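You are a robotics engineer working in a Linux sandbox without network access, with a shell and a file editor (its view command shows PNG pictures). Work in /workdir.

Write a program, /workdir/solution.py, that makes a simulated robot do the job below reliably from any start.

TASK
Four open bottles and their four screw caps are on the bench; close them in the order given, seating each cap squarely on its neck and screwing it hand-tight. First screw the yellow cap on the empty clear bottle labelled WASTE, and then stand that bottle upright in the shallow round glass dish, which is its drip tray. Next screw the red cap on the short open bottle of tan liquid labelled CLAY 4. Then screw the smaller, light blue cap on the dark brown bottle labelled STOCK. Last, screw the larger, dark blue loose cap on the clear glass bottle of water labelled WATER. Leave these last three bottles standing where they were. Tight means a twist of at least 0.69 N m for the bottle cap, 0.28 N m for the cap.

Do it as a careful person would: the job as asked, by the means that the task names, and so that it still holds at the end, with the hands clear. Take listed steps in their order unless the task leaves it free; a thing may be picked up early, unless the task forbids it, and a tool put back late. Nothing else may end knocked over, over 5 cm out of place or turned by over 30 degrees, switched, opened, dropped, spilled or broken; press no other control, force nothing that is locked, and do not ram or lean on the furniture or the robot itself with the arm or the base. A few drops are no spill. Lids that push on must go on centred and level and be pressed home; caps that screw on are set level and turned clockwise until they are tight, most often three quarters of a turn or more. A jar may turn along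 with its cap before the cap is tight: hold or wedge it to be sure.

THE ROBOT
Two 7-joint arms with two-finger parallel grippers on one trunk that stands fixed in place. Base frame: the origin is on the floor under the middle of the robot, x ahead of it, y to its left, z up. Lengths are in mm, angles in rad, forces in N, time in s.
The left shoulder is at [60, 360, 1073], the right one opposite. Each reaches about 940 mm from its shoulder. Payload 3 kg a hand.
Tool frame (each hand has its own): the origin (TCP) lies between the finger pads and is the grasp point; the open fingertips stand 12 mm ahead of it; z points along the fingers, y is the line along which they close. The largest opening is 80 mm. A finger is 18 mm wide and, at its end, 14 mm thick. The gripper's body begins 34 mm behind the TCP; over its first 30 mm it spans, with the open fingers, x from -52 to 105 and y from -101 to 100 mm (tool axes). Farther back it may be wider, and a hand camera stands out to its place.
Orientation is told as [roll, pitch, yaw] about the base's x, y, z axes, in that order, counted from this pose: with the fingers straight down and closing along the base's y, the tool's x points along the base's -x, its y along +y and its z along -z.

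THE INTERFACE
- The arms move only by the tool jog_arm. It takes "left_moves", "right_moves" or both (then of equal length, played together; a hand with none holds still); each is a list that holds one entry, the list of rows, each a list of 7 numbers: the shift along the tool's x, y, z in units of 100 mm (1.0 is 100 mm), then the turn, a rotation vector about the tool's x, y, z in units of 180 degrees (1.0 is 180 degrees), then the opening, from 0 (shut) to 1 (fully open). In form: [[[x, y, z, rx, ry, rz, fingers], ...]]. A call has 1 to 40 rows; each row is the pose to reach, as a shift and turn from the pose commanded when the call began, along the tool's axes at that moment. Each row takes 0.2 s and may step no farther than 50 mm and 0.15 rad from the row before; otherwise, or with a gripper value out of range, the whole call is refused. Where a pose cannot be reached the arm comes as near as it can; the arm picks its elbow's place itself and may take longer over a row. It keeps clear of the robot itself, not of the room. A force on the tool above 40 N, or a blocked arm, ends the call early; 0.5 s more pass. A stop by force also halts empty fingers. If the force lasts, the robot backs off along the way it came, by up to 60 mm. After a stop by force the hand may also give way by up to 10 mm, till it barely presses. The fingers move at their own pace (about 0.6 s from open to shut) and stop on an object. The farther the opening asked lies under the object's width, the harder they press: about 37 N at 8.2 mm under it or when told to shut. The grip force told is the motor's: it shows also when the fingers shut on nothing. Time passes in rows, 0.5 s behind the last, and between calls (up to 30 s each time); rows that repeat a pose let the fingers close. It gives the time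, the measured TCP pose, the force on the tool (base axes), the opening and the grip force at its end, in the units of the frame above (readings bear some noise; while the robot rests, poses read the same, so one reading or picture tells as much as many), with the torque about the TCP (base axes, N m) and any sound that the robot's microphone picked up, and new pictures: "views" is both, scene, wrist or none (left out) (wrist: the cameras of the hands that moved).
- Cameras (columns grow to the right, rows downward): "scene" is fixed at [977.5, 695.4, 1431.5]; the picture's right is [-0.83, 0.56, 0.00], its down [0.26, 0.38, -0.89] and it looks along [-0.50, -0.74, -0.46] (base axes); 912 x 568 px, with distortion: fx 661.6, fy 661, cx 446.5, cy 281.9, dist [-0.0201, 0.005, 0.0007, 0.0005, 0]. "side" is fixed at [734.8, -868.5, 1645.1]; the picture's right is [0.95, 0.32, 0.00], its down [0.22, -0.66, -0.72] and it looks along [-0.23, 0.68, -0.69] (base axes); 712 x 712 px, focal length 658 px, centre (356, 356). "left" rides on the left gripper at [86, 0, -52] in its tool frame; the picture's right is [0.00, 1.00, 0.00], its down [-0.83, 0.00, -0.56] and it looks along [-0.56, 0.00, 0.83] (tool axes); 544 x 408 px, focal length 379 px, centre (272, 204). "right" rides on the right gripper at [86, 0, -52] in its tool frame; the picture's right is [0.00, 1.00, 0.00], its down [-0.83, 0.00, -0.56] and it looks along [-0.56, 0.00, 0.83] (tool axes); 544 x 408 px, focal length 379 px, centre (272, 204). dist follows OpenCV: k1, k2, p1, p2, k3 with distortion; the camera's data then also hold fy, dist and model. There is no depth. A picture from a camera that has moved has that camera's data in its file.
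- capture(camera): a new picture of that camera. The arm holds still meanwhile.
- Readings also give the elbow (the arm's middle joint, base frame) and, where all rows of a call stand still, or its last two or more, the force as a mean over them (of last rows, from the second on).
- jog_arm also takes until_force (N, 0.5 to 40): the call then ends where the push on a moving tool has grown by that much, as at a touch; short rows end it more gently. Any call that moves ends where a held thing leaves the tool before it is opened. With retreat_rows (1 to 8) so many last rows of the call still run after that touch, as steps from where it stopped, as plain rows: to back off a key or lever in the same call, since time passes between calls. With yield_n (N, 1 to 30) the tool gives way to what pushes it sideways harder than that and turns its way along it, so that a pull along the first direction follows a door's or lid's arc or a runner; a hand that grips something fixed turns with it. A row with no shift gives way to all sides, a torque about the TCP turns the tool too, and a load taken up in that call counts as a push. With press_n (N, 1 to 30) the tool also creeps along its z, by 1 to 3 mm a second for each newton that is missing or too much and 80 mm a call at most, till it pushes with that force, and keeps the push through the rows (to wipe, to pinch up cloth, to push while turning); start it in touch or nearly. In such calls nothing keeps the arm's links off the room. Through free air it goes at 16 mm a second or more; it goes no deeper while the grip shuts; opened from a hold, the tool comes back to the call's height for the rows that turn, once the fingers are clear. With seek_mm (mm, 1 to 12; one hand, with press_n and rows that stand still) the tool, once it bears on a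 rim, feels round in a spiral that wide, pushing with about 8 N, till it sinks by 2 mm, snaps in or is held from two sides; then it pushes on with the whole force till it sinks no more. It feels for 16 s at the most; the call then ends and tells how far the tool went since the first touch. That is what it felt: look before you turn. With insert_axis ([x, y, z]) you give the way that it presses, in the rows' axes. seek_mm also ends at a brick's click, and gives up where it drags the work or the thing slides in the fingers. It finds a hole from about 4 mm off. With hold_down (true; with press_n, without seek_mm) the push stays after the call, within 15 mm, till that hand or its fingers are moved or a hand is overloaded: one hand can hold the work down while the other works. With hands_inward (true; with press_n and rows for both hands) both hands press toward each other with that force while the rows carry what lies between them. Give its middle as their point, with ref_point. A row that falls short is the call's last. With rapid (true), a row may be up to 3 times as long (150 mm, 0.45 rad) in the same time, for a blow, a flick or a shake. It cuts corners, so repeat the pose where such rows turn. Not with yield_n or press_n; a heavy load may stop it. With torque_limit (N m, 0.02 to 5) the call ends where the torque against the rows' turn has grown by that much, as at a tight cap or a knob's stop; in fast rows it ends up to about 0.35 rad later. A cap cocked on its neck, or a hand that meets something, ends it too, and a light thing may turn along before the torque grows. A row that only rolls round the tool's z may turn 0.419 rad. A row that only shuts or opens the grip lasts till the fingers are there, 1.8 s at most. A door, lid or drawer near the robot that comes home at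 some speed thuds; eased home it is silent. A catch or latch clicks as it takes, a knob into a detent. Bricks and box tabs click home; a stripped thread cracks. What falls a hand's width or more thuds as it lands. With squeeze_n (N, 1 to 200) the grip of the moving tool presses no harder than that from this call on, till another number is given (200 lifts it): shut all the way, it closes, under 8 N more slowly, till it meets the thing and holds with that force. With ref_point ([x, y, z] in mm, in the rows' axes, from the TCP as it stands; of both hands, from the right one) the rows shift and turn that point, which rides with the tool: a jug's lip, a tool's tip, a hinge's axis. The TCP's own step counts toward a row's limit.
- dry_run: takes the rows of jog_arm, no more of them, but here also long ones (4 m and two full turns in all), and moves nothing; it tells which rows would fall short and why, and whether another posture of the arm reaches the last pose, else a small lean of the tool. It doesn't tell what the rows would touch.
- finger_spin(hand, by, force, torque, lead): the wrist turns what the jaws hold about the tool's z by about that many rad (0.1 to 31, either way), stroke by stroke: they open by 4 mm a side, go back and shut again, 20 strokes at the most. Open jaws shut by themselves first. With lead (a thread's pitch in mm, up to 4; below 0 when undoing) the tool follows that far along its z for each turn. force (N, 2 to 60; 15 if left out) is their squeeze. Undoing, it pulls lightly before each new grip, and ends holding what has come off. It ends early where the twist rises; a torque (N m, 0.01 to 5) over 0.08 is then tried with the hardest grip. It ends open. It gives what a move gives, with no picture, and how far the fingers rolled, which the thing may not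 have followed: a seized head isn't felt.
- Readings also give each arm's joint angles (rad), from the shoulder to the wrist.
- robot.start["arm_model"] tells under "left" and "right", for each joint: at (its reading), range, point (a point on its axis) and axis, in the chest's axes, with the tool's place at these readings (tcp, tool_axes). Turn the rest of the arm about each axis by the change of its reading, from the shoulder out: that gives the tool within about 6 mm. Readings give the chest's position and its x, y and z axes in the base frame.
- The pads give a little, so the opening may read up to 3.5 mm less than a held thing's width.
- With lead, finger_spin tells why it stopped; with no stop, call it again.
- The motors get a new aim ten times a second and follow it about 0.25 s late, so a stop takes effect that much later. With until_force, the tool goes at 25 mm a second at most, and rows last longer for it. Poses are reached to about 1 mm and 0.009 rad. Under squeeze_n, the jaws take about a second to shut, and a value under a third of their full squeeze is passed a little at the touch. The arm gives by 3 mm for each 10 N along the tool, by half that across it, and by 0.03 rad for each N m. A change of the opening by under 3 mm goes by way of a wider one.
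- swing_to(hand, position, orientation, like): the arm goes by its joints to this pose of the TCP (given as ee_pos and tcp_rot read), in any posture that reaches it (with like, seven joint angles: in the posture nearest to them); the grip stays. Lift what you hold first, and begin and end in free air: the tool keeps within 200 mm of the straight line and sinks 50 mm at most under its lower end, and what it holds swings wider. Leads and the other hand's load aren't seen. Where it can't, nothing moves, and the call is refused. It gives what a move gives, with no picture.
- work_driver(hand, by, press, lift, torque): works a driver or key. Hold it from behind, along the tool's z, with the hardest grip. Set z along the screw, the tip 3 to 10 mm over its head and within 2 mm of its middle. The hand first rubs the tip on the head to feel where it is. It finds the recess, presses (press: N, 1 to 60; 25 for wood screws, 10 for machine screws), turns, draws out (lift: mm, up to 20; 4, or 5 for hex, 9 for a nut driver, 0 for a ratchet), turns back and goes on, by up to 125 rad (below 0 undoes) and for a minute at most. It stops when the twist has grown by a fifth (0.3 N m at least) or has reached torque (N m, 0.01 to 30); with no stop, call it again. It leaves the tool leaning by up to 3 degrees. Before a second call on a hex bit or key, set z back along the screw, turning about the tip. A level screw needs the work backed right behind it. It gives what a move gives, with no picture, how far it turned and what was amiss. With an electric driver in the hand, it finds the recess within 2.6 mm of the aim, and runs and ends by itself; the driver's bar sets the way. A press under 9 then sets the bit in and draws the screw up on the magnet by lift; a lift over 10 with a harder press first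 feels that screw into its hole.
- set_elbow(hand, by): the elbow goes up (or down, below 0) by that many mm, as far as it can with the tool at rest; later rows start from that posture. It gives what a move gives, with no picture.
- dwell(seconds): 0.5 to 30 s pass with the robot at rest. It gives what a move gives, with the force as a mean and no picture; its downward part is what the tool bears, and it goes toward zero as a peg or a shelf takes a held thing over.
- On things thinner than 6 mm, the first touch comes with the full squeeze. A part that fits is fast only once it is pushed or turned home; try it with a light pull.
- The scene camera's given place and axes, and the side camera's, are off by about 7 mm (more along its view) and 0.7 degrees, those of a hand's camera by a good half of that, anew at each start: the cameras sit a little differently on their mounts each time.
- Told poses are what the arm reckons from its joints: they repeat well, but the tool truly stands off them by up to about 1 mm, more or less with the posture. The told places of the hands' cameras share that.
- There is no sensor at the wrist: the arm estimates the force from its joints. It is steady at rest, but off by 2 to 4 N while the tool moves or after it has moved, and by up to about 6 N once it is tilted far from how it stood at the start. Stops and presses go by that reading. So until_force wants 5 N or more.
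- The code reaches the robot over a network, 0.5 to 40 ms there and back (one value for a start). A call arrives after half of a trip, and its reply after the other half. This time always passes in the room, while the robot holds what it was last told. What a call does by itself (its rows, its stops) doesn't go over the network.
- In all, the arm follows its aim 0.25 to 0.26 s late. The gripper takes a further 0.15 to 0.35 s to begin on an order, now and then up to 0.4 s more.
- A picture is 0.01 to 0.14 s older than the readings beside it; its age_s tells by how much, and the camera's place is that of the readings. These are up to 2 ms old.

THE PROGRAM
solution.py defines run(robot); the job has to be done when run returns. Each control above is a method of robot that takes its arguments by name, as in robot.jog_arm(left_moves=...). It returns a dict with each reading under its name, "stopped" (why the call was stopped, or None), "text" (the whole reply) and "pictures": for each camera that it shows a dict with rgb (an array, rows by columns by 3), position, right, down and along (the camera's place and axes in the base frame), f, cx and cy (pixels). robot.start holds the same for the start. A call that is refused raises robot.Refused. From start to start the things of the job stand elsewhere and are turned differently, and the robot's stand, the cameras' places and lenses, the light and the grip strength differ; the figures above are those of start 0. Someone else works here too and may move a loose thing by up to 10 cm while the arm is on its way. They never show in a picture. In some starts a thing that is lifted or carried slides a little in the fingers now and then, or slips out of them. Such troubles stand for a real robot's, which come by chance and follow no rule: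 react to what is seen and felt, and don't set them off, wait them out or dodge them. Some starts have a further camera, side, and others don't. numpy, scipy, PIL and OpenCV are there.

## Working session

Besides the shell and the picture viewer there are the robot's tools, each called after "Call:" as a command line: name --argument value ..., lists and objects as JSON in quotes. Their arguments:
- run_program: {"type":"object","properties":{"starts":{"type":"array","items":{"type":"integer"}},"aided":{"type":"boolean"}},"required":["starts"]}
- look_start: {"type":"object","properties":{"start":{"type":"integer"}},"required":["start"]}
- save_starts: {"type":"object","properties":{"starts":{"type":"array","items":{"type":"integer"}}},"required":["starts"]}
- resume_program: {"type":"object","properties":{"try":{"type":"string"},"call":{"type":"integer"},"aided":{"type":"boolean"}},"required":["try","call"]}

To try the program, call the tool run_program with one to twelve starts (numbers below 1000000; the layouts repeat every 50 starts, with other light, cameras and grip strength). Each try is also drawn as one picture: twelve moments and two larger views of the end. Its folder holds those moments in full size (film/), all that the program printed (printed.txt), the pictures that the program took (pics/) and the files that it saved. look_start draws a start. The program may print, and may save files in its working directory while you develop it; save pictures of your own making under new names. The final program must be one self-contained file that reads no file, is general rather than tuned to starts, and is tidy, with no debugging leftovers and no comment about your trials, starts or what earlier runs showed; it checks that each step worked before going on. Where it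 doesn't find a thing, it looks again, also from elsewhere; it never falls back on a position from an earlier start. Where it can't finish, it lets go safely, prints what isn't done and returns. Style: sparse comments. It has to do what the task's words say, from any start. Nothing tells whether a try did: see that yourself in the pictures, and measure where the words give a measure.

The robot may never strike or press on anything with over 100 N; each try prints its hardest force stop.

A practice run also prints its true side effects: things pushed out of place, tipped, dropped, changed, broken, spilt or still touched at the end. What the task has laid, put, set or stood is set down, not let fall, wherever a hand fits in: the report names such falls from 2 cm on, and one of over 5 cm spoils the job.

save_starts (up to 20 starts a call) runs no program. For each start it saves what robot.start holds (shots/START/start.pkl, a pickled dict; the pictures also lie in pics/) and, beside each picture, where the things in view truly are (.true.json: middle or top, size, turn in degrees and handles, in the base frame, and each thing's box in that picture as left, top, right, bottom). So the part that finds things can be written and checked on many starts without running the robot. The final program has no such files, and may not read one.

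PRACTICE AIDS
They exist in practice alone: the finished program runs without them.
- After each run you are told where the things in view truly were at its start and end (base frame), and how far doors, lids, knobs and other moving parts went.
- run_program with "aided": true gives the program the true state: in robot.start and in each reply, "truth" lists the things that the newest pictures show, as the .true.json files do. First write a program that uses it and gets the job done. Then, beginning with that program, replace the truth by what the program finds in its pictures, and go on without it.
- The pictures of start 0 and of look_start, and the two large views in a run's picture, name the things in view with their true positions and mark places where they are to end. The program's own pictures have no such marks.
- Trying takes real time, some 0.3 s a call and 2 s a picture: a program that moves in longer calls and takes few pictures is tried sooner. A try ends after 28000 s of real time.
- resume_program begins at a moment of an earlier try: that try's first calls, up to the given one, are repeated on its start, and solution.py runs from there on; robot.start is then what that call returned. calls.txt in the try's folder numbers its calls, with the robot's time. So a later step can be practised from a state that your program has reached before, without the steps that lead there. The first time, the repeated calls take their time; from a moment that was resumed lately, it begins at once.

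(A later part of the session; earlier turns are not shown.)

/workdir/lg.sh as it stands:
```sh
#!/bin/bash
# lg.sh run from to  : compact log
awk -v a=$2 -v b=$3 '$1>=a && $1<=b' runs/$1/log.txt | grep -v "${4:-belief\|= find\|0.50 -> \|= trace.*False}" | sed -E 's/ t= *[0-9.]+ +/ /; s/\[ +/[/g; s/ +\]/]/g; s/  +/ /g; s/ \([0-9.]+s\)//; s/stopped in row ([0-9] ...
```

```bash
cd /workdir; X='= find\|0.50 -> \|= trace.*False\|overlook\|let_go\| jog .*g=[0-9.]*  (\|>> \(recover\|review\|hover\|grasp\)'; for a in "14 266 286" "17 46 56" "6 120 131" "6 250 266" "19 121 132"; do set -- $a; echo "-- $1"; W=150 ./lg.sh 011_start$1 $2 $3 "$X"; done; grep -h "left the tool" runs/011*/log.txt | grep -o "jog . [0-9]*\|heard[^']*\|in row [0-9]*" | tr '\n' ' '; echo; echo 16; W=150 ./lg.sh 011_start16 452 461 '= find\|overlook\| jog ' | grep -i "dish\|WASTE"
```

```text
-- 14
266 = confirm light blue cap@[619.47 -160.54]^0.0 view266 -> True light blue cap@[620.16 -160.56]^0.0
268 >> seat Stroke(right tilt 0 88..-72) light blue cap@[620.31 -160.38]^0.0 STOCK bottle@[598.38 -71.6]^0.0
269 r 12 p=[606.8 -136.2 1064.8] r=[-0.6 0.1 125.3] F=[0.5 1. 0.4] M=[-0.26 -0.18 -0.19] w=0.0 g=32.7 ['stopped in row 8 (right hand): the held thing 
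269 !! TROUBLE hover Trouble('the light blue cap slipped out of the fingers')
274 >> put_on light blue cap@[607.1 -136.42]^0.0 STOCK bottle@[598.38 -71.6]^0.0
276 TRUE cap (669.0, -69.0, 913.0) 43.0 180 [900.0, 926.0]
276 = trace light blue cap@[607.1 -136.42]^0.0 view276 150 -> True light blue cap@[666.56 -69.91]^0.0
279 = capping light blue cap@[666.56 -69.91]^0.0 -> (3.06, Stroke(right tilt -28 88..-72)) 
284 = confirm light blue cap@[666.56 -69.91]^0.0 view284 -> False light blue cap@[666.56 -69.91]^0.0
284 !! TROUBLE hover Trouble('the light blue cap is no longer where it was')
286 >> put_on light blue cap@[666.56 -69.91]^0.0 STOCK bottle@[598.54 -71.95]^0.0
-- 17
 47 >> seat Stroke(left tilt 0 33..-227) yellow cap@[701.01 360.3]^0.0 WASTE bottle@[667.63 52.13]^0.0
 48 l 17 p=[720.2 231.6 981.8] r=[-0.1 -0.1 13.6] F=[-1.9 -3. 0.5] M=[0.26 -0.02 -0.09] w=0.0 g=19.4 ['stopped in row 8 (left hand): the held thing le
 48 !! TROUBLE hover Trouble('the yellow cap slipped out of the fingers')
 52 >> put_on yellow cap@[720.53 231.72]^0.0 WASTE bottle@[667.63 52.13]^0.0
 56 TRUE bottle cap (708.0, 318.0, 913.0) -90.0 0 [900.0, 926.0]
 56 = trace yellow cap@[720.53 231.72]^0.0 view56 150 -> True yellow cap@[708.94 319.02]^0.0
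 56 = capping yellow cap@[708.94 319.02]^0.0 -> (-0.06, Stroke(left tilt 0 33..-227)) 
-- 6
120 = confirm WASTE bottle@[645.35 37.84]^0.0 view120 -> True WASTE bottle@[643.73 37.01]^0.0
124 r 38 p=[677.5 -98.1 1078.7] r=[0.1 0. 22.9] F=[0.9 -0.3 -0.6] M=[0. 0.27 -0.01] w=0.0 g=26.1 ['stopped in row 12 (right hand): the held thing left
124 !! TROUBLE carry Trouble('the WASTE bottle slipped out of the fingers')
128 >> stand_in_dish WASTE bottle@[676.87 -98.37]^0.0 dish@[729.96 -481.85]^0.0
131 TRUE waste bottle (664.0, -42.0, 970.0) 32.0 0 [900.0, 1040.0]
131 TRUE bottle cap (664.0, -42.0, 1030.0) -77.0 0 [1017.0, 1043.0]
131 = trace WASTE bottle@[676.87 -98.37]^0.0 view131 150 -> True WASTE bottle@[663.52 -42.99]^0.0
-- 6
251 = confirm CLAY 4 bottle@[760.17 129.73]^0.0 view251 -> True CLAY 4 bottle@[760.43 130.01]^0.0
257 >> set_down left 0.00
258 l 10 uf6.0 p=[839.5 134.4 1022.1] r=[0.3 -10.6 -16.] F=[-1.1 -0.5 -0.2] M=[-0.1 -0.13 0.06] w=53.6 g=34.5 ['TOUCH 4]
259 l 10 uf6.0 p=[839.8 134.8 1022.2] r=[0.2 -10.4 -15.9] F=[-0.2 -0.2 1.] M=[-0.14 -0.14 0.] w=53.6 g=33.9 ['TOUCH 3]
262 TRUE sample bottle (830.0, 137.0, 957.0) 72.0 0 [900.0, 1014.0]
262 TRUE bottle cap (830.0, 137.0, 1001.0) -45.0 0 [986.0, 1017.0]
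262 = confirm CLAY 4 bottle@[840.83 134.39]^0.0 view262 -> False CLAY 4 bottle@[840.83 134.39]^0.0
262 !! TROUBLE put_back Trouble('the CLAY 4 bottle does not stand where it was')
264 >> put_back CLAY 4 bottle@[840.83 134.39]^0.0
266 >> put_on light blue cap@[669.35 -110.97]^0.0 STOCK bottle@[750.49 -22.97]^0.0
-- 19
121 = confirm WASTE bottle@[600.56 77.88]^0.0 view121 -> True WASTE bottle@[598.91 76.87]^0.0
125 r 38 p=[621.7 -52.8 1077.7] r=[0.4 0.1 29.4] F=[-1.1 -0.5 0.] M=[0.18 -0.08 0.11] w=0.0 g=29.2 ['stopped in row 11 (right hand): the held thing le
125 !! TROUBLE carry Trouble('the WASTE bottle slipped out of the fingers')
130 >> stand_in_dish WASTE bottle@[622. -52.63]^0.0 dish@[706.36 -428.09]^0.0
jog r 12 in row 8 jog l 17 in row 8 jog r 38 in row 11 jog r 38 in row 12 
16
452 >> stand_in_dish WASTE bottle@[763.12 -479.49]^4.0 dish@[764.71 -480.]^0.0
455 = confirm WASTE bottle@[763.12 -479.49]^4.0 view455 0.50 -> True WASTE bottle@[762.4 -479.5]^4.0
455 = confirm dish@[764.71 -480.]^0.0 view455 0.50 -> False dish@[764.71 -480.]^0.0
455 = trace dish@[764.71 -480.]^0.0 view455 150 -> False dish@[764.71 -480.]^0.0
456 = confirm dish@[764.71 -480.]^0.0 view456 0.50 -> False dish@[764.71 -480.]^0.0
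456 = trace dish@[764.71 -480.]^0.0 view456 150 -> False dish@[764.71 -480.]^0.0
457 = confirm dish@[764.71 -480.]^0.0 view457 0.50 -> False dish@[764.71 -480.]^0.0
457 = trace dish@[764.71 -480.]^0.0 view457 150 -> False dish@[764.71 -480.]^0.0
460 = confirm dish@[764.71 -480.]^0.0 view460 0.50 -> False dish@[764.71 -480.]^0.0
460 = trace dish@[764.71 -480.]^0.0 view460 600 -> True dish@[455.3 -462.2]^0.0
460 !! TROUBLE stand_in_dish Trouble('no arm can carry the WASTE bottle to the dish')
461 >> stand_in_dish WASTE bottle@[762.4 -479.5]^4.0 dish@[455.3 -462.2]^0.0
```

```bash
cd /workdir && ls && wc -l src/*.py && cat build.sh && cat src/p0_head.py src/p1_vision.py
```

```text
__pycache__
build.sh
dev
lg.sh
mont.py
pics
runs
shots
solution.py
src
start0
summ.py
v
   62 src/p0_head.py
  430 src/p1_vision.py
   84 src/p2_kin.py
  326 src/p3_plan.py
  234 src/p4_arm.py
  145 src/p5_scene.py
  380 src/p6_job.py
 1661 total
#!/bin/bash
cd /workdir; cat src/p[0-9]_*.py > solution.py; for f in "$@"; do cat dev/$f.py >> solution.py; done; python3 -m py_compile solution.py && wc -l solution.py
"""Screws four caps on four bottles and stands the waste bottle in its dish."""
import heapq
import math
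from collections import namedtuple

import cv2
import numpy as np
from scipy import ndimage
from scipy.optimize import least_squares
from scipy.spatial import cKDTree
from scipy.spatial.transform import Rotation as Rot

BENCH = 900.0
UP = np.array([0.0, 0.0, 1.0])
TOOL_DOWN = np.diag([-1.0, 1.0, -1.0])

# Things are bodies of revolution. A profile lists (radius, height); a single pair is a visible ring.
# A colour is a box of log(red / green), log(blue / green) and brightness, against the bench's grey.
# thread is the level at which a cap's rim meets a bottle's thread.
Kind = namedtuple('Kind', 'radius height colour body neck ring thread', defaults=(None, None, None))
GLASS = [(33.5, 0.6), (35.0, 5.0), (34.9, 96.5), (32.6, 100.0), (29.3, 107.0)]
GLASS_NECK = [(21.6, 120.0), (20.6, 140.1)]
WIDE_CAP = [(28.5, 0.0), (27.0, 21.0), (25.4, 25.7)]
KINDS = {
    'yellow cap': Kind(28.5, 26, ((0.0, 0.3), (-4.0, -0.55), (0.2, 9)), WIDE_CAP),
    'red cap': Kind(28.5, 31, ((0.45, 4.0), (-0.08, 0.5), (0.15, 9)), [(28.4, 0.1), (27.0, 26.0), (25.3, 30.7)]),
    'light blue cap': Kind(23.5, 26, ((-0.45, -0.08), (0.25, 0.66), (0.25, 9)), [(23.7, 0.4), (23.6, 25.1)]),
    'dark blue cap': Kind(28.5, 26, ((-0.8, 0.0), (0.55, 4.0), (0.15, 9)), WIDE_CAP),
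    'CLAY 4 bottle': Kind(32, 114, ((0.07, 0.28), (-0.42, -0.09), (0.4, 9)),
                          [(29.2, 3.8), (30.0, 5.3), (29.3, 68.6), (27.9, 73.9)],
                          [(21.8, 96.0), (20.6, 114.3)], [(18.7, 92.2)], 89.7),
    'STOCK bottle': Kind(35, 136, ((0.04, 1.0), (-0.15, 0.15), (0.0, 0.42)),
                         [(33.9, 2.5), (35.0, 4.9), (34.7, 85.6), (32.6, 93.0)],
                         [(18.3, 112.0), (18.3, 136.1)], None, 120.4),
    'WASTE bottle': Kind(35, 140, ((-0.2, -0.04), (-0.09, -0.012), (0.2, 1.3)), GLASS, GLASS_NECK, None, 121),
    'WATER bottle': Kind(35, 140, ((-0.2, -0.035), (-0.02, 0.05), (0.3, 1.6)), GLASS, GLASS_NECK, [(32.8, 77.1)], 121),
    'dish': Kind(44, 14, None, None, None, [(43.4, 12.5)]),
}


def unit(v):
    return v / np.maximum(np.linalg.norm(v, axis=-1, keepdims=True), 1e-9)


def dot(a, b):
    return (a * b).sum(-1)


def wrap(a):
    return (a + math.pi) % (2 * math.pi) - math.pi


def heading(angle):
    return np.array([math.cos(angle), math.sin(angle)])


def above(xy, height):
    return np.array([xy[0], xy[1], BENCH + height])


def distance(a, b):
    return float(np.hypot(a[0] - b[0], a[1] - b[1]))


class Thing:
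    def __init__(self, name, xy=None):
        self.name, self.kind, self.xy = name, KINDS[name], xy
        self.foot = 0.0
        self.cap, self.cap_level = None, 0.0

    @property
    def top(self):
        return self.foot + (self.cap_level + self.cap.kind.height if self.cap else self.kind.height)

    def profiles(self):
        kind = self.kind
        head = [(r, z + self.cap_level) for r, z in self.cap.kind.body] if self.cap else kind.neck
        ring = None if self.cap and kind.ring and kind.ring[0][1] > self.cap_level - 10 else kind.ring
        return [p for p in (kind.body, head, ring) if p]

    def cylinders(self):
        """The solid as (radius, top) pairs."""
        if not self.kind.neck:
            return [(self.kind.radius, self.top)]
        head = self.cap.kind.radius if self.cap else self.kind.neck[0][0] + 1
        return [(self.kind.radius, self.foot + self.kind.height - 32), (head, self.top)]

    def at(self, xy):
        twin = Thing(self.name, np.array(xy, float))
        twin.foot, twin.cap, twin.cap_level = self.foot, self.cap, self.cap_level
        return twin


def contour(profile, foot, eye):
    """The closed curve on a convex profile that an eye above it sees as its outline."""
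    r, z = np.array(profile).T
    phi = np.linspace(0, 2 * math.pi, 73)
    radial = np.stack([np.cos(phi), np.sin(phi), 0 * phi], 1)
    sight = eye - foot
    k = np.argmax((r - (radial @ sight)[:, None]) / np.maximum(sight[2] - z, 1.0), 1)
    return foot + radial * r[k, None] + np.outer(z[k], UP)


class View:
    """A hand camera's picture. mount, shared by the camera's views, corrects its told place."""

    def __init__(self, picture, mount, tcp, tool, opening):
        self.mount = mount
        self.told_place = np.array(picture['position'], float)
        self.told_axes = np.array([picture['right'], picture['down'], picture['along']], float)
        self.f, self.centre = picture['f'], np.array([picture['cx'], picture['cy']]) - 0.5
        rgb = np.asarray(picture['rgb'], np.float32)
        self.size = np.array(rgb.shape[1::-1])
        self.blocked = np.zeros(rgb.shape[:2], np.uint8)
        for side in (1, -1):
            finger = [(x, side * (opening / 2 + y), z) for x in (-13, 14)
                      for y, z in ((-7, 18), (20, 18), (-7, -34), (36, -34))]
            self.fill(self.blocked, tcp + np.array(finger) @ tool.T)
        soft = cv2.GaussianBlur(rgb, (0, 0), 1.5) + 1
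        pixels = soft[::3, ::3][self.blocked[::3, ::3] == 0]
        pixels = pixels[pixels.min(1) >= 0.75 * np.percentile(pixels.min(1), 88)]
        grey = np.median(pixels, 0)
        self.image = cv2.GaussianBlur(rgb, (0, 0), 0.8) / grey
        soft = soft / grey + 0.03
        self.tone = np.dstack([np.log(soft[..., 0] / soft[..., 1]), np.log(soft[..., 2] / soft[..., 1]), soft.max(2)])

    def pose(self, nudge=0.0):
        mount = self.mount + nudge
        return (self.told_place + mount[:3] @ self.told_axes,
                Rot.from_rotvec(mount[3:] / 500).as_matrix() @ self.told_axes)

    @property
    def eye(self):
        return self.told_place + self.mount[:3] @ self.told_axes

    def project(self, points, nudge=0.0):
        place, axes = self.pose(nudge)
        d = (points - place) @ axes.T
        return self.centre + np.clip(self.f * d[..., :2] / np.maximum(d[..., 2:], 1.0), -9e3, 9e3)

    def fill(self, mask, points, value=1):
        cv2.fillConvexPoly(mask, cv2.convexHull(np.rint(self.project(points)).astype(np.int32)), value)

    def lookup(self, image, uv, outside):
        cell = np.rint(uv).astype(int)
        inside = ((cell >= 3) & (cell < self.size - 3)).all(-1)
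        cell = cell * inside[..., None]
        return np.where(inside, image[cell[..., 1], cell[..., 0]], outside)

    def coloured(self, colour):
        low, high = np.array(colour, np.float32).T
        return ((self.tone >= low) & (self.tone <= high)).all(2)

    def bare(self, things):
        """The plain areas that reach in between the things: bare bench."""
        soft = np.log(cv2.GaussianBlur(self.image, (0, 0), 1.2) + 0.1)
        slope = np.hypot(cv2.Sobel(soft, -1, 1, 0), cv2.Sobel(soft, -1, 0, 1)).max(2) / 8
        plain = (slope < 0.016) & self.coloured(((-0.1, 0.1), (-0.1, 0.1), (0.5, 9))) & (self.blocked == 0)
        count, labels = cv2.connectedComponents(cv2.erode(plain.astype(np.uint8), np.ones((5, 5), np.uint8)))
        between = np.zeros_like(self.blocked)
        feet = np.array([above(thing.xy, 0) for thing in things])
        feet = feet[(feet - self.eye) @ self.told_axes[2] > 60]
        if len(feet) > 2:
            self.fill(between, feet)
        overlap = np.bincount(labels[between > 0], minlength=count)
        return (overlap[labels] > 300) & (labels > 0)

    def faces(self, thing):
        return (above(thing.xy, thing.top) - self.eye) @ self.told_axes[2] > 45

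    def contours(self, thing):
        return [contour(p, above(thing.xy, thing.foot), self.eye) for p in thing.profiles()]

    def hidden(self, things, behind):
        """Pixels covered by the fingers and by the things in front of `behind`."""
        mask = self.blocked.copy()
        for thing in filter(self.faces, things):
            nearer = distance(thing.xy, self.eye) < distance(behind.xy, self.eye) and thing.foot > behind.foot - 50
            if thing.name != behind.name and thing.kind.body and (nearer or thing.foot > behind.foot):
                for curve in self.contours(thing):
                    self.fill(mask, curve)
        return cv2.dilate(mask, np.ones((7, 7), np.uint8))

    def outline(self, thing, hidden):
        """Visible points on a thing's edges, their normals in the picture, and their share of all."""
        if not self.faces(thing):
            return np.zeros((0, 3)), np.zeros((0, 2)), 0.0
        profiles, curves = thing.profiles(), self.contours(thing)
        points, normals, total = [], [], 0
        for i, curve in enumerate(curves):
            uv = self.project(curve)
            length = np.r_[0, np.cumsum(np.linalg.norm(np.diff(uv, axis=0), axis=1))]
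            t = np.interp(np.arange(0, length[-1] - 1, max(3, length[-1] / 200)), length, np.arange(len(uv)))
            j = t.astype(int)
            p = curve[j] + (t - j)[:, None] * (curve[j + 1] - curve[j])
            own = np.zeros_like(hidden)
            for k, other in enumerate(curves):
                if k != i and len(profiles[k]) > 1 and (len(profiles[i]) > 1 or thing.cap and k == 1):
                    if not (thing.cap and i == 1):
                        self.fill(own, other)
            here = self.project(p)
            edge = self.lookup(cv2.dilate(own, np.ones((5, 5), np.uint8)), here, 0) == 0
            seen = edge & (self.lookup(hidden, here, 1) == 0)
            total += edge.sum()
            points.append(p[seen])
            normals.append((unit(uv[j + 1] - uv[j])[:, ::-1] * [1, -1])[seen])
        points = np.concatenate(points)
        return points, np.concatenate(normals), len(points) / max(total, 1)

    def edges(self, thing, uv, normals, reach, contrast=0.045):
        """Offsets and strengths (0 to 1) of the edges that cross each normal; thin glass shows as dark lines."""
        steps = np.arange(-reach - 3, reach + 4)
        line = uv[:, None] + steps[:, None] * normals[:, None]
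        along = (normals[:, ::-1] * [-1, 1])[:, None]
        strips = [cv2.remap(self.image, (line + k * along).astype(np.float32), None, cv2.INTER_LINEAR,
                            borderMode=cv2.BORDER_REPLICATE) for k in (-2, -1, 0, 1, 2)]
        mean = sum(strips) / 5
        if thing.kind.body:
            slope = np.linalg.norm(mean[:, 3:-1] - mean[:, 1:-3], axis=2)
        else:
            slope = (mean[:, 4:] + mean[:, :-4] - 2 * mean[:, 2:-2]).mean(2)
        askew = np.linalg.norm(strips[4] - strips[0], axis=2)[:, 3:-3] / 2
        left, mid, right = slope[:, :-2], slope[:, 1:-1], slope[:, 2:]
        peak = (mid > left) & (mid >= right) & (askew < 0.5 * mid)
        shift = np.clip(0.5 * (left - right) / np.minimum(left - 2 * mid + right, -1e-6), -0.5, 0.5)
        return steps[3:-3] + shift, peak * np.clip((mid - 0.015) / contrast, 0, 1)

    def nearest_edges(self, thing, uv, normals, reach, **options):
        offset, strength = self.edges(thing, uv, normals, reach, **options)
        strength = strength / (1 + (3 * offset / reach) ** 2)
        best = np.arange(len(uv)), strength.argmax(1)
        return offset[best], strength[best]

    def evidence(self, thing, others):
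        """(share of the thing in view, how well its edges show, how well its colour shows)."""
        hidden = self.hidden(others, thing)
        points, normals, share = self.outline(thing, hidden)
        if len(points) < 12:
            return 0.0, 0.0, 0.0
        offset, strength = self.edges(thing, self.project(points), normals, 3)
        edge = (strength * np.exp(-0.5 * (offset / 1.5) ** 2)).max(1).mean()
        if not thing.kind.colour:
            return share, edge, 1.0
        core = np.zeros_like(hidden)
        self.fill(core, contour(thing.kind.body, above(thing.xy, thing.foot), self.eye))
        match = self.coloured(thing.kind.colour)
        if thing.cap:
            lid = np.zeros_like(hidden)
            self.fill(lid, self.contours(thing)[1])
            core, match = core | lid, np.where(lid, self.coloured(thing.cap.kind.colour), match)
        core = (core > 0) & (hidden == 0)
        return share, edge, (match & core).sum() / max(core.sum(), 1)


def belief(thing, views, others):
    """(how much of the thing the views cover, 0 to 1 for how well it shows at its place)."""
    share, edge, colour = np.array([v.evidence(thing, others) for v in views]).T
    weight = share ** 2 / max((share ** 2).sum(), 1e-9)
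    return share.max(), float(weight @ (edge * np.minimum(colour / 0.4, 1)))


def snap(thing, views, others, span=18):
    """Moves a thing to the place nearby where most edges agree with its outline."""
    grid = np.mgrid[-span:span + 0.1:1.0, -span:span + 0.1:1.0].reshape(2, -1).T
    score = np.zeros(len(grid))
    for view in views:
        points, normals, _ = view.outline(thing, view.hidden(others, thing))
        if len(points) < 12:
            continue
        uv = view.project(points)
        gain = np.array([dot(view.project(points + e) - uv, normals) for e in np.eye(3)[:2]])
        shifts = np.rint(grid @ gain).astype(int)
        reach = int(np.abs(shifts).max())
        strength = ndimage.gaussian_filter1d(view.edges(thing, uv, normals, reach)[1], 1.2, axis=1)
        score += strength[np.arange(len(uv)), shifts + reach].sum(1)
    if score.max() > 0:
        thing.xy = thing.xy + grid[score.argmax()]


def refine(things, views, others, reaches=(5, 3, 2, 2), mounts=()):
    """Fits the things' places, and the given camera mounts, to the edges in the views."""
    first = 2 * len(things)
    for reach in reaches:
        size = first + 6 * len(mounts)
        normal = np.diag(np.r_[np.full(first, 0.02), np.full(size - first, 0.4)])
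        rhs = np.r_[np.zeros(first), -0.4 * np.ravel(mounts)]
        for view in views:
            slots = [first + 6 * k for k, m in enumerate(mounts) if m is view.mount]
            for i, thing in enumerate(things):
                points, normals, _ = view.outline(thing, view.hidden(others, thing))
                if len(points) < 12:
                    continue
                uv = view.project(points)
                offset, weight = view.nearest_edges(thing, uv, normals, reach)
                if (weight > 0).mean() < 0.35:
                    continue
                moved = [view.project(points + e) for e in np.eye(3)[:2]]
                columns = [2 * i, 2 * i + 1]
                for slot in slots:
                    moved += [view.project(points, e) for e in np.eye(6)]
                    columns += range(slot, slot + 6)
                jacobian = np.array([dot(m - uv, normals) for m in moved])
                normal[np.ix_(columns, columns)] += (jacobian * weight) @ jacobian.T
                rhs[columns] += jacobian @ (weight * offset)
        step = np.linalg.solve(normal, rhs)
        for i, thing in enumerate(things):
            thing.xy = thing.xy + step[2 * i:2 * i + 2]
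        for k, mount in enumerate(mounts):
            mount += step[first + 6 * k:first + 6 * k + 6]


def calibrate(things, views, mounts):
    """Seeks each thing in each view by itself, then fits places and mounts till these sightings agree."""
    def misfit(x):
        for part, values in zip([thing.xy for thing in things] + mounts, np.split(x, cuts)):
            part[:] = values
        misses = [(view.project(above(thing.xy, 0.7 * thing.top)) - uv) / 2 for view, thing, uv in sightings]
        return np.concatenate(misses + [mount / 6 for mount in mounts])

    cuts = np.cumsum([2] * len(things) + [6] * len(mounts))[:-1]
    for span in (20, 7):
        sightings = []
        for view in views:
            for thing in things:
                twin = thing.at(thing.xy)
                snap(twin, [view], things, span)
                refine([twin], [view], things, (5,))
                covered, score = belief(twin, [view], things)
                if covered > 0.5 and score > 0.2:
                    sightings.append((view, thing, view.project(above(twin.xy, 0.7 * thing.top))))
        misfit(least_squares(misfit, np.concatenate([thing.xy for thing in things] + mounts), loss='soft_l1',
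                             max_nfev=25).x)
    refine(things, views, things, (6, 4, 3, 2, 2), mounts)


def square_to(axis, hint):
    """Two unit vectors square to the axis, the first as near to the hint as may be."""
    first = unit(hint - (hint @ axis) * axis + 1e-6)
    return np.array([first, np.cross(axis, first)])


def cap_edges(kind, middle, axis, eye):
    """Points on the edges that an eye sees of a cap in any pose, and the edges' directions there."""
    sight = eye - middle
    plane = square_to(axis, sight)
    limb = math.acos(min(kind.radius / max(sight @ plane[0], 1), 1))
    curves, corners = [], []
    for radius, z in np.array(kind.body)[[0, -1]] - [0, kind.height / 2]:
        span = math.pi if (sight @ axis - z) * z > 0 else limb
        phi = np.r_[np.linspace(-span, span, int(12 * span) + 2), -limb, limb]
        ring = middle + z * axis + radius * np.c_[np.cos(phi), np.sin(phi)] @ plane
        curves.append(ring[:-2])
        corners.append(ring[-2:])
    curves += [np.linspace(a, b, 8) for a, b in zip(*corners) if limb > 0.7]
    return np.concatenate([(c[1:] + c[:-1]) / 2 for c in curves]), np.concatenate([np.diff(c, axis=0) for c in curves])


def fit_cap(cap, middle, axis, views, masks, reaches=(9, 6, 4, 3, 2)):
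    """Fits a cap's free pose to the edges outside the masks; gives (0 to 1 for the match, middle, axis)."""
    for reach in reaches:
        rows, misses, weights = [], [], []
        turns = square_to(axis, np.array([0.6, 0.7, 0.4])) / 30
        for view, mask in zip(views, masks):
            points, along = cap_edges(cap.kind, middle, axis, view.eye)
            uv = view.project(points)
            seen = view.lookup(mask, uv, 1) == 0
            normals = unit(view.project(points + along) - uv)[:, ::-1] * [1, -1]
            offset, weight = view.nearest_edges(cap, uv, normals, reach, contrast=0.35)
            moves = [*np.eye(3), *(np.cross(turn, points - middle) for turn in turns)]
            rows.append(np.transpose([dot(view.project(points + move) - uv, normals) for move in moves])[seen])
            misses.append(offset[seen])
            weights.append(weight[seen])
        rows, misses, weights = map(np.concatenate, (rows, misses, weights))
        step = np.linalg.solve((rows.T * weights) @ rows + 0.5 * np.eye(5), rows.T @ (weights * misses))
        middle, axis = middle + step[:3], unit(axis + np.cross(step[3:] @ turns, axis))
    return weights.sum() / max(len(weights), 30 * len(views)), middle, axis


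class Grid:
    """Square cells over the ground that the arms can cover."""

    def __init__(self, cell):
        self.cell, self.corner = cell, np.array([-100.0, -1150.0])
        self.shape = (int(1250 / cell), int(2300 / cell))
        self.xy = self.corner + cell * np.moveaxis(np.indices(self.shape), 0, -1)

    def level(self, height):
        return np.dstack([self.xy, np.full(self.shape, BENCH + height)])

    def index(self, xy):
        cell = np.clip(np.rint((xy[..., :2] - self.corner) / self.cell).astype(int), 0, np.array(self.shape) - 1)
        return cell[..., 0], cell[..., 1]


def candidates(thing, views, count):
    """Likely places of a thing, by its colour or, if it has none, by its ring."""
    grid = Grid(5.0 if thing.kind.colour else 2.5)
    votes, looks = np.zeros(grid.shape), np.zeros(grid.shape)
    for view in views:
        if thing.kind.colour:
            low, high = thing.kind.body[0][1], thing.kind.body[-1][1]
            low = min(thing.kind.ring[0][1], high) - 30 if thing.kind.ring else low
            layers = [(thing.kind.colour, np.linspace(low, high, 5)[1:4])]
            if thing.cap:
                layers = [(thing.cap.kind.colour, thing.cap_level + np.array([6, 13, 20]))]
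            for colour, heights in layers:
                blur = 0.45 * thing.kind.radius * view.f / (view.eye[2] - BENCH + 60)
                match = cv2.GaussianBlur(view.coloured(colour).astype(np.float32), (0, 0), blur)
                for height in heights:
                    uv = view.project(grid.level(thing.foot + height))
                    seen = view.lookup(view.blocked, uv, 1) == 0
                    votes += seen * view.lookup(match, uv, 0)
                    looks += seen
        else:
            radius, height = thing.kind.ring[0]
            grey = view.image.mean(2)
            line = np.abs(cv2.GaussianBlur(grey, (0, 0), 0.8) - cv2.GaussianBlur(grey, (0, 0), 2.5))
            line = cv2.GaussianBlur(np.minimum(line, 0.04) / 0.04, (0, 0), 1.0)
            uv = view.project(grid.level(height))
            seen = (view.lookup(view.blocked, uv, 1) == 0).astype(np.float32)
            line = seen * view.lookup(line, uv, 0).astype(np.float32)
            r = grid.cell * np.hypot(*np.mgrid[-26:27, -26:27])
            ring, beside = np.abs(r - radius) < 2, np.abs(np.abs(r - radius) - 11) < 3
            kernel = (ring / ring.sum() - beside / beside.sum()).astype(np.float32)
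            votes += 3 * cv2.filter2D(line, -1, kernel)
            looks += 3 * cv2.filter2D(seen, -1, (ring / ring.sum()).astype(np.float32))
    score = votes / (looks + 2)
    peaks = (score == ndimage.maximum_filter(score, int(45 / grid.cell))) & (score > 0.04)
    return grid.xy[peaks][np.argsort(-score[peaks])[:count]]


def find(thing, views, others, allowed=lambda xy: True):
    """The best supported (place, belief) of a thing in the views; other things' places are taken."""
    best = (None, 0.0)
    places = [xy for xy in candidates(thing, views, 30) if allowed(xy)]
    for xy in places[:4]:
        twin = thing.at(xy)
        snap(twin, views, others)
        refine([twin], views, others, (4, 2))
        covered, score = belief(twin, views, others)
        taken = any(o.name != thing.name and o.kind.body and distance(o.xy, twin.xy) < 35 for o in others)
        if covered > 0.5 and not taken and score > best[1]:
            best = (twin.xy, score)
    return best


class Bench:
    """Where the bench's top is, and how high other gear may stand on it."""
    LEVELS = np.arange(0, 141, 10.0)

    def __init__(self):
        self.grid = Grid(10.0)
        self.voxels = np.array([self.grid.level(height) for height in self.LEVELS], np.float32)
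        self.empty, self.seen, self.cluttered = (np.zeros(self.voxels.shape[:3], bool) for _ in range(3))
        self.top = self.height = None

    def learn(self, views, things):
        """Space is empty where bare bench shows behind it."""
        masks = [view.bare(things) for view in views]
        if self.top is None:
            self.top = self.behind_edge(np.any([view.lookup(bare, view.project(self.voxels[0]), False)
                                                for view, bare in zip(views, masks)], 0))
        for view, bare in zip(views, masks):
            known = np.zeros_like(view.blocked)
            for thing in filter(view.faces, things):
                halo = [(thing.kind.radius + 18, 0), (thing.kind.radius + 6, thing.top - thing.foot)]
                view.fill(known, contour(halo, above(thing.xy, thing.foot), view.eye))
            sorts = np.select([view.blocked > 0, bare, known > 0], [0, 1, 2], 3).astype(np.uint8)
            sort = view.lookup(sorts, view.project(self.voxels), 0)
            self.seen |= sort > 0
            self.empty |= sort == 1
            self.cluttered |= sort == 3
        for thing in things:
            if thing.foot < 5:
                self.empty[:, np.linalg.norm(self.grid.xy - thing.xy, axis=2) < thing.kind.radius + 28] = True
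        self.height = self.heights()

    def behind_edge(self, bare):
        hull = cv2.convexHull(self.grid.xy[bare].astype(np.float32))
        corners = cv2.approxPolyDP(hull, 12, True)[:, 0]
        sides = np.roll(corners, -1, 0) - corners
        inward = unit(sides[:, ::-1] * [-1, 1])
        inward *= np.sign(dot(corners.mean(0) - corners, inward))[:, None]
        front = np.argmax(np.linalg.norm(sides, axis=1) * dot(unit(corners + sides / 2), inward))
        return (self.grid.xy - corners[front]) @ inward[front] > -5

    def heights(self):
        solid = self.top & ~self.empty & (self.cluttered | ~self.seen)
        footprint = ndimage.binary_opening(solid[0], np.ones((3, 3)))
        solid &= ndimage.distance_transform_edt(~footprint) < 9
        height = (solid * (self.LEVELS + 5)[:, None, None]).max(0)
        return np.where(ndimage.binary_erosion(footprint & solid[-1], iterations=4), 215.0, height)
```

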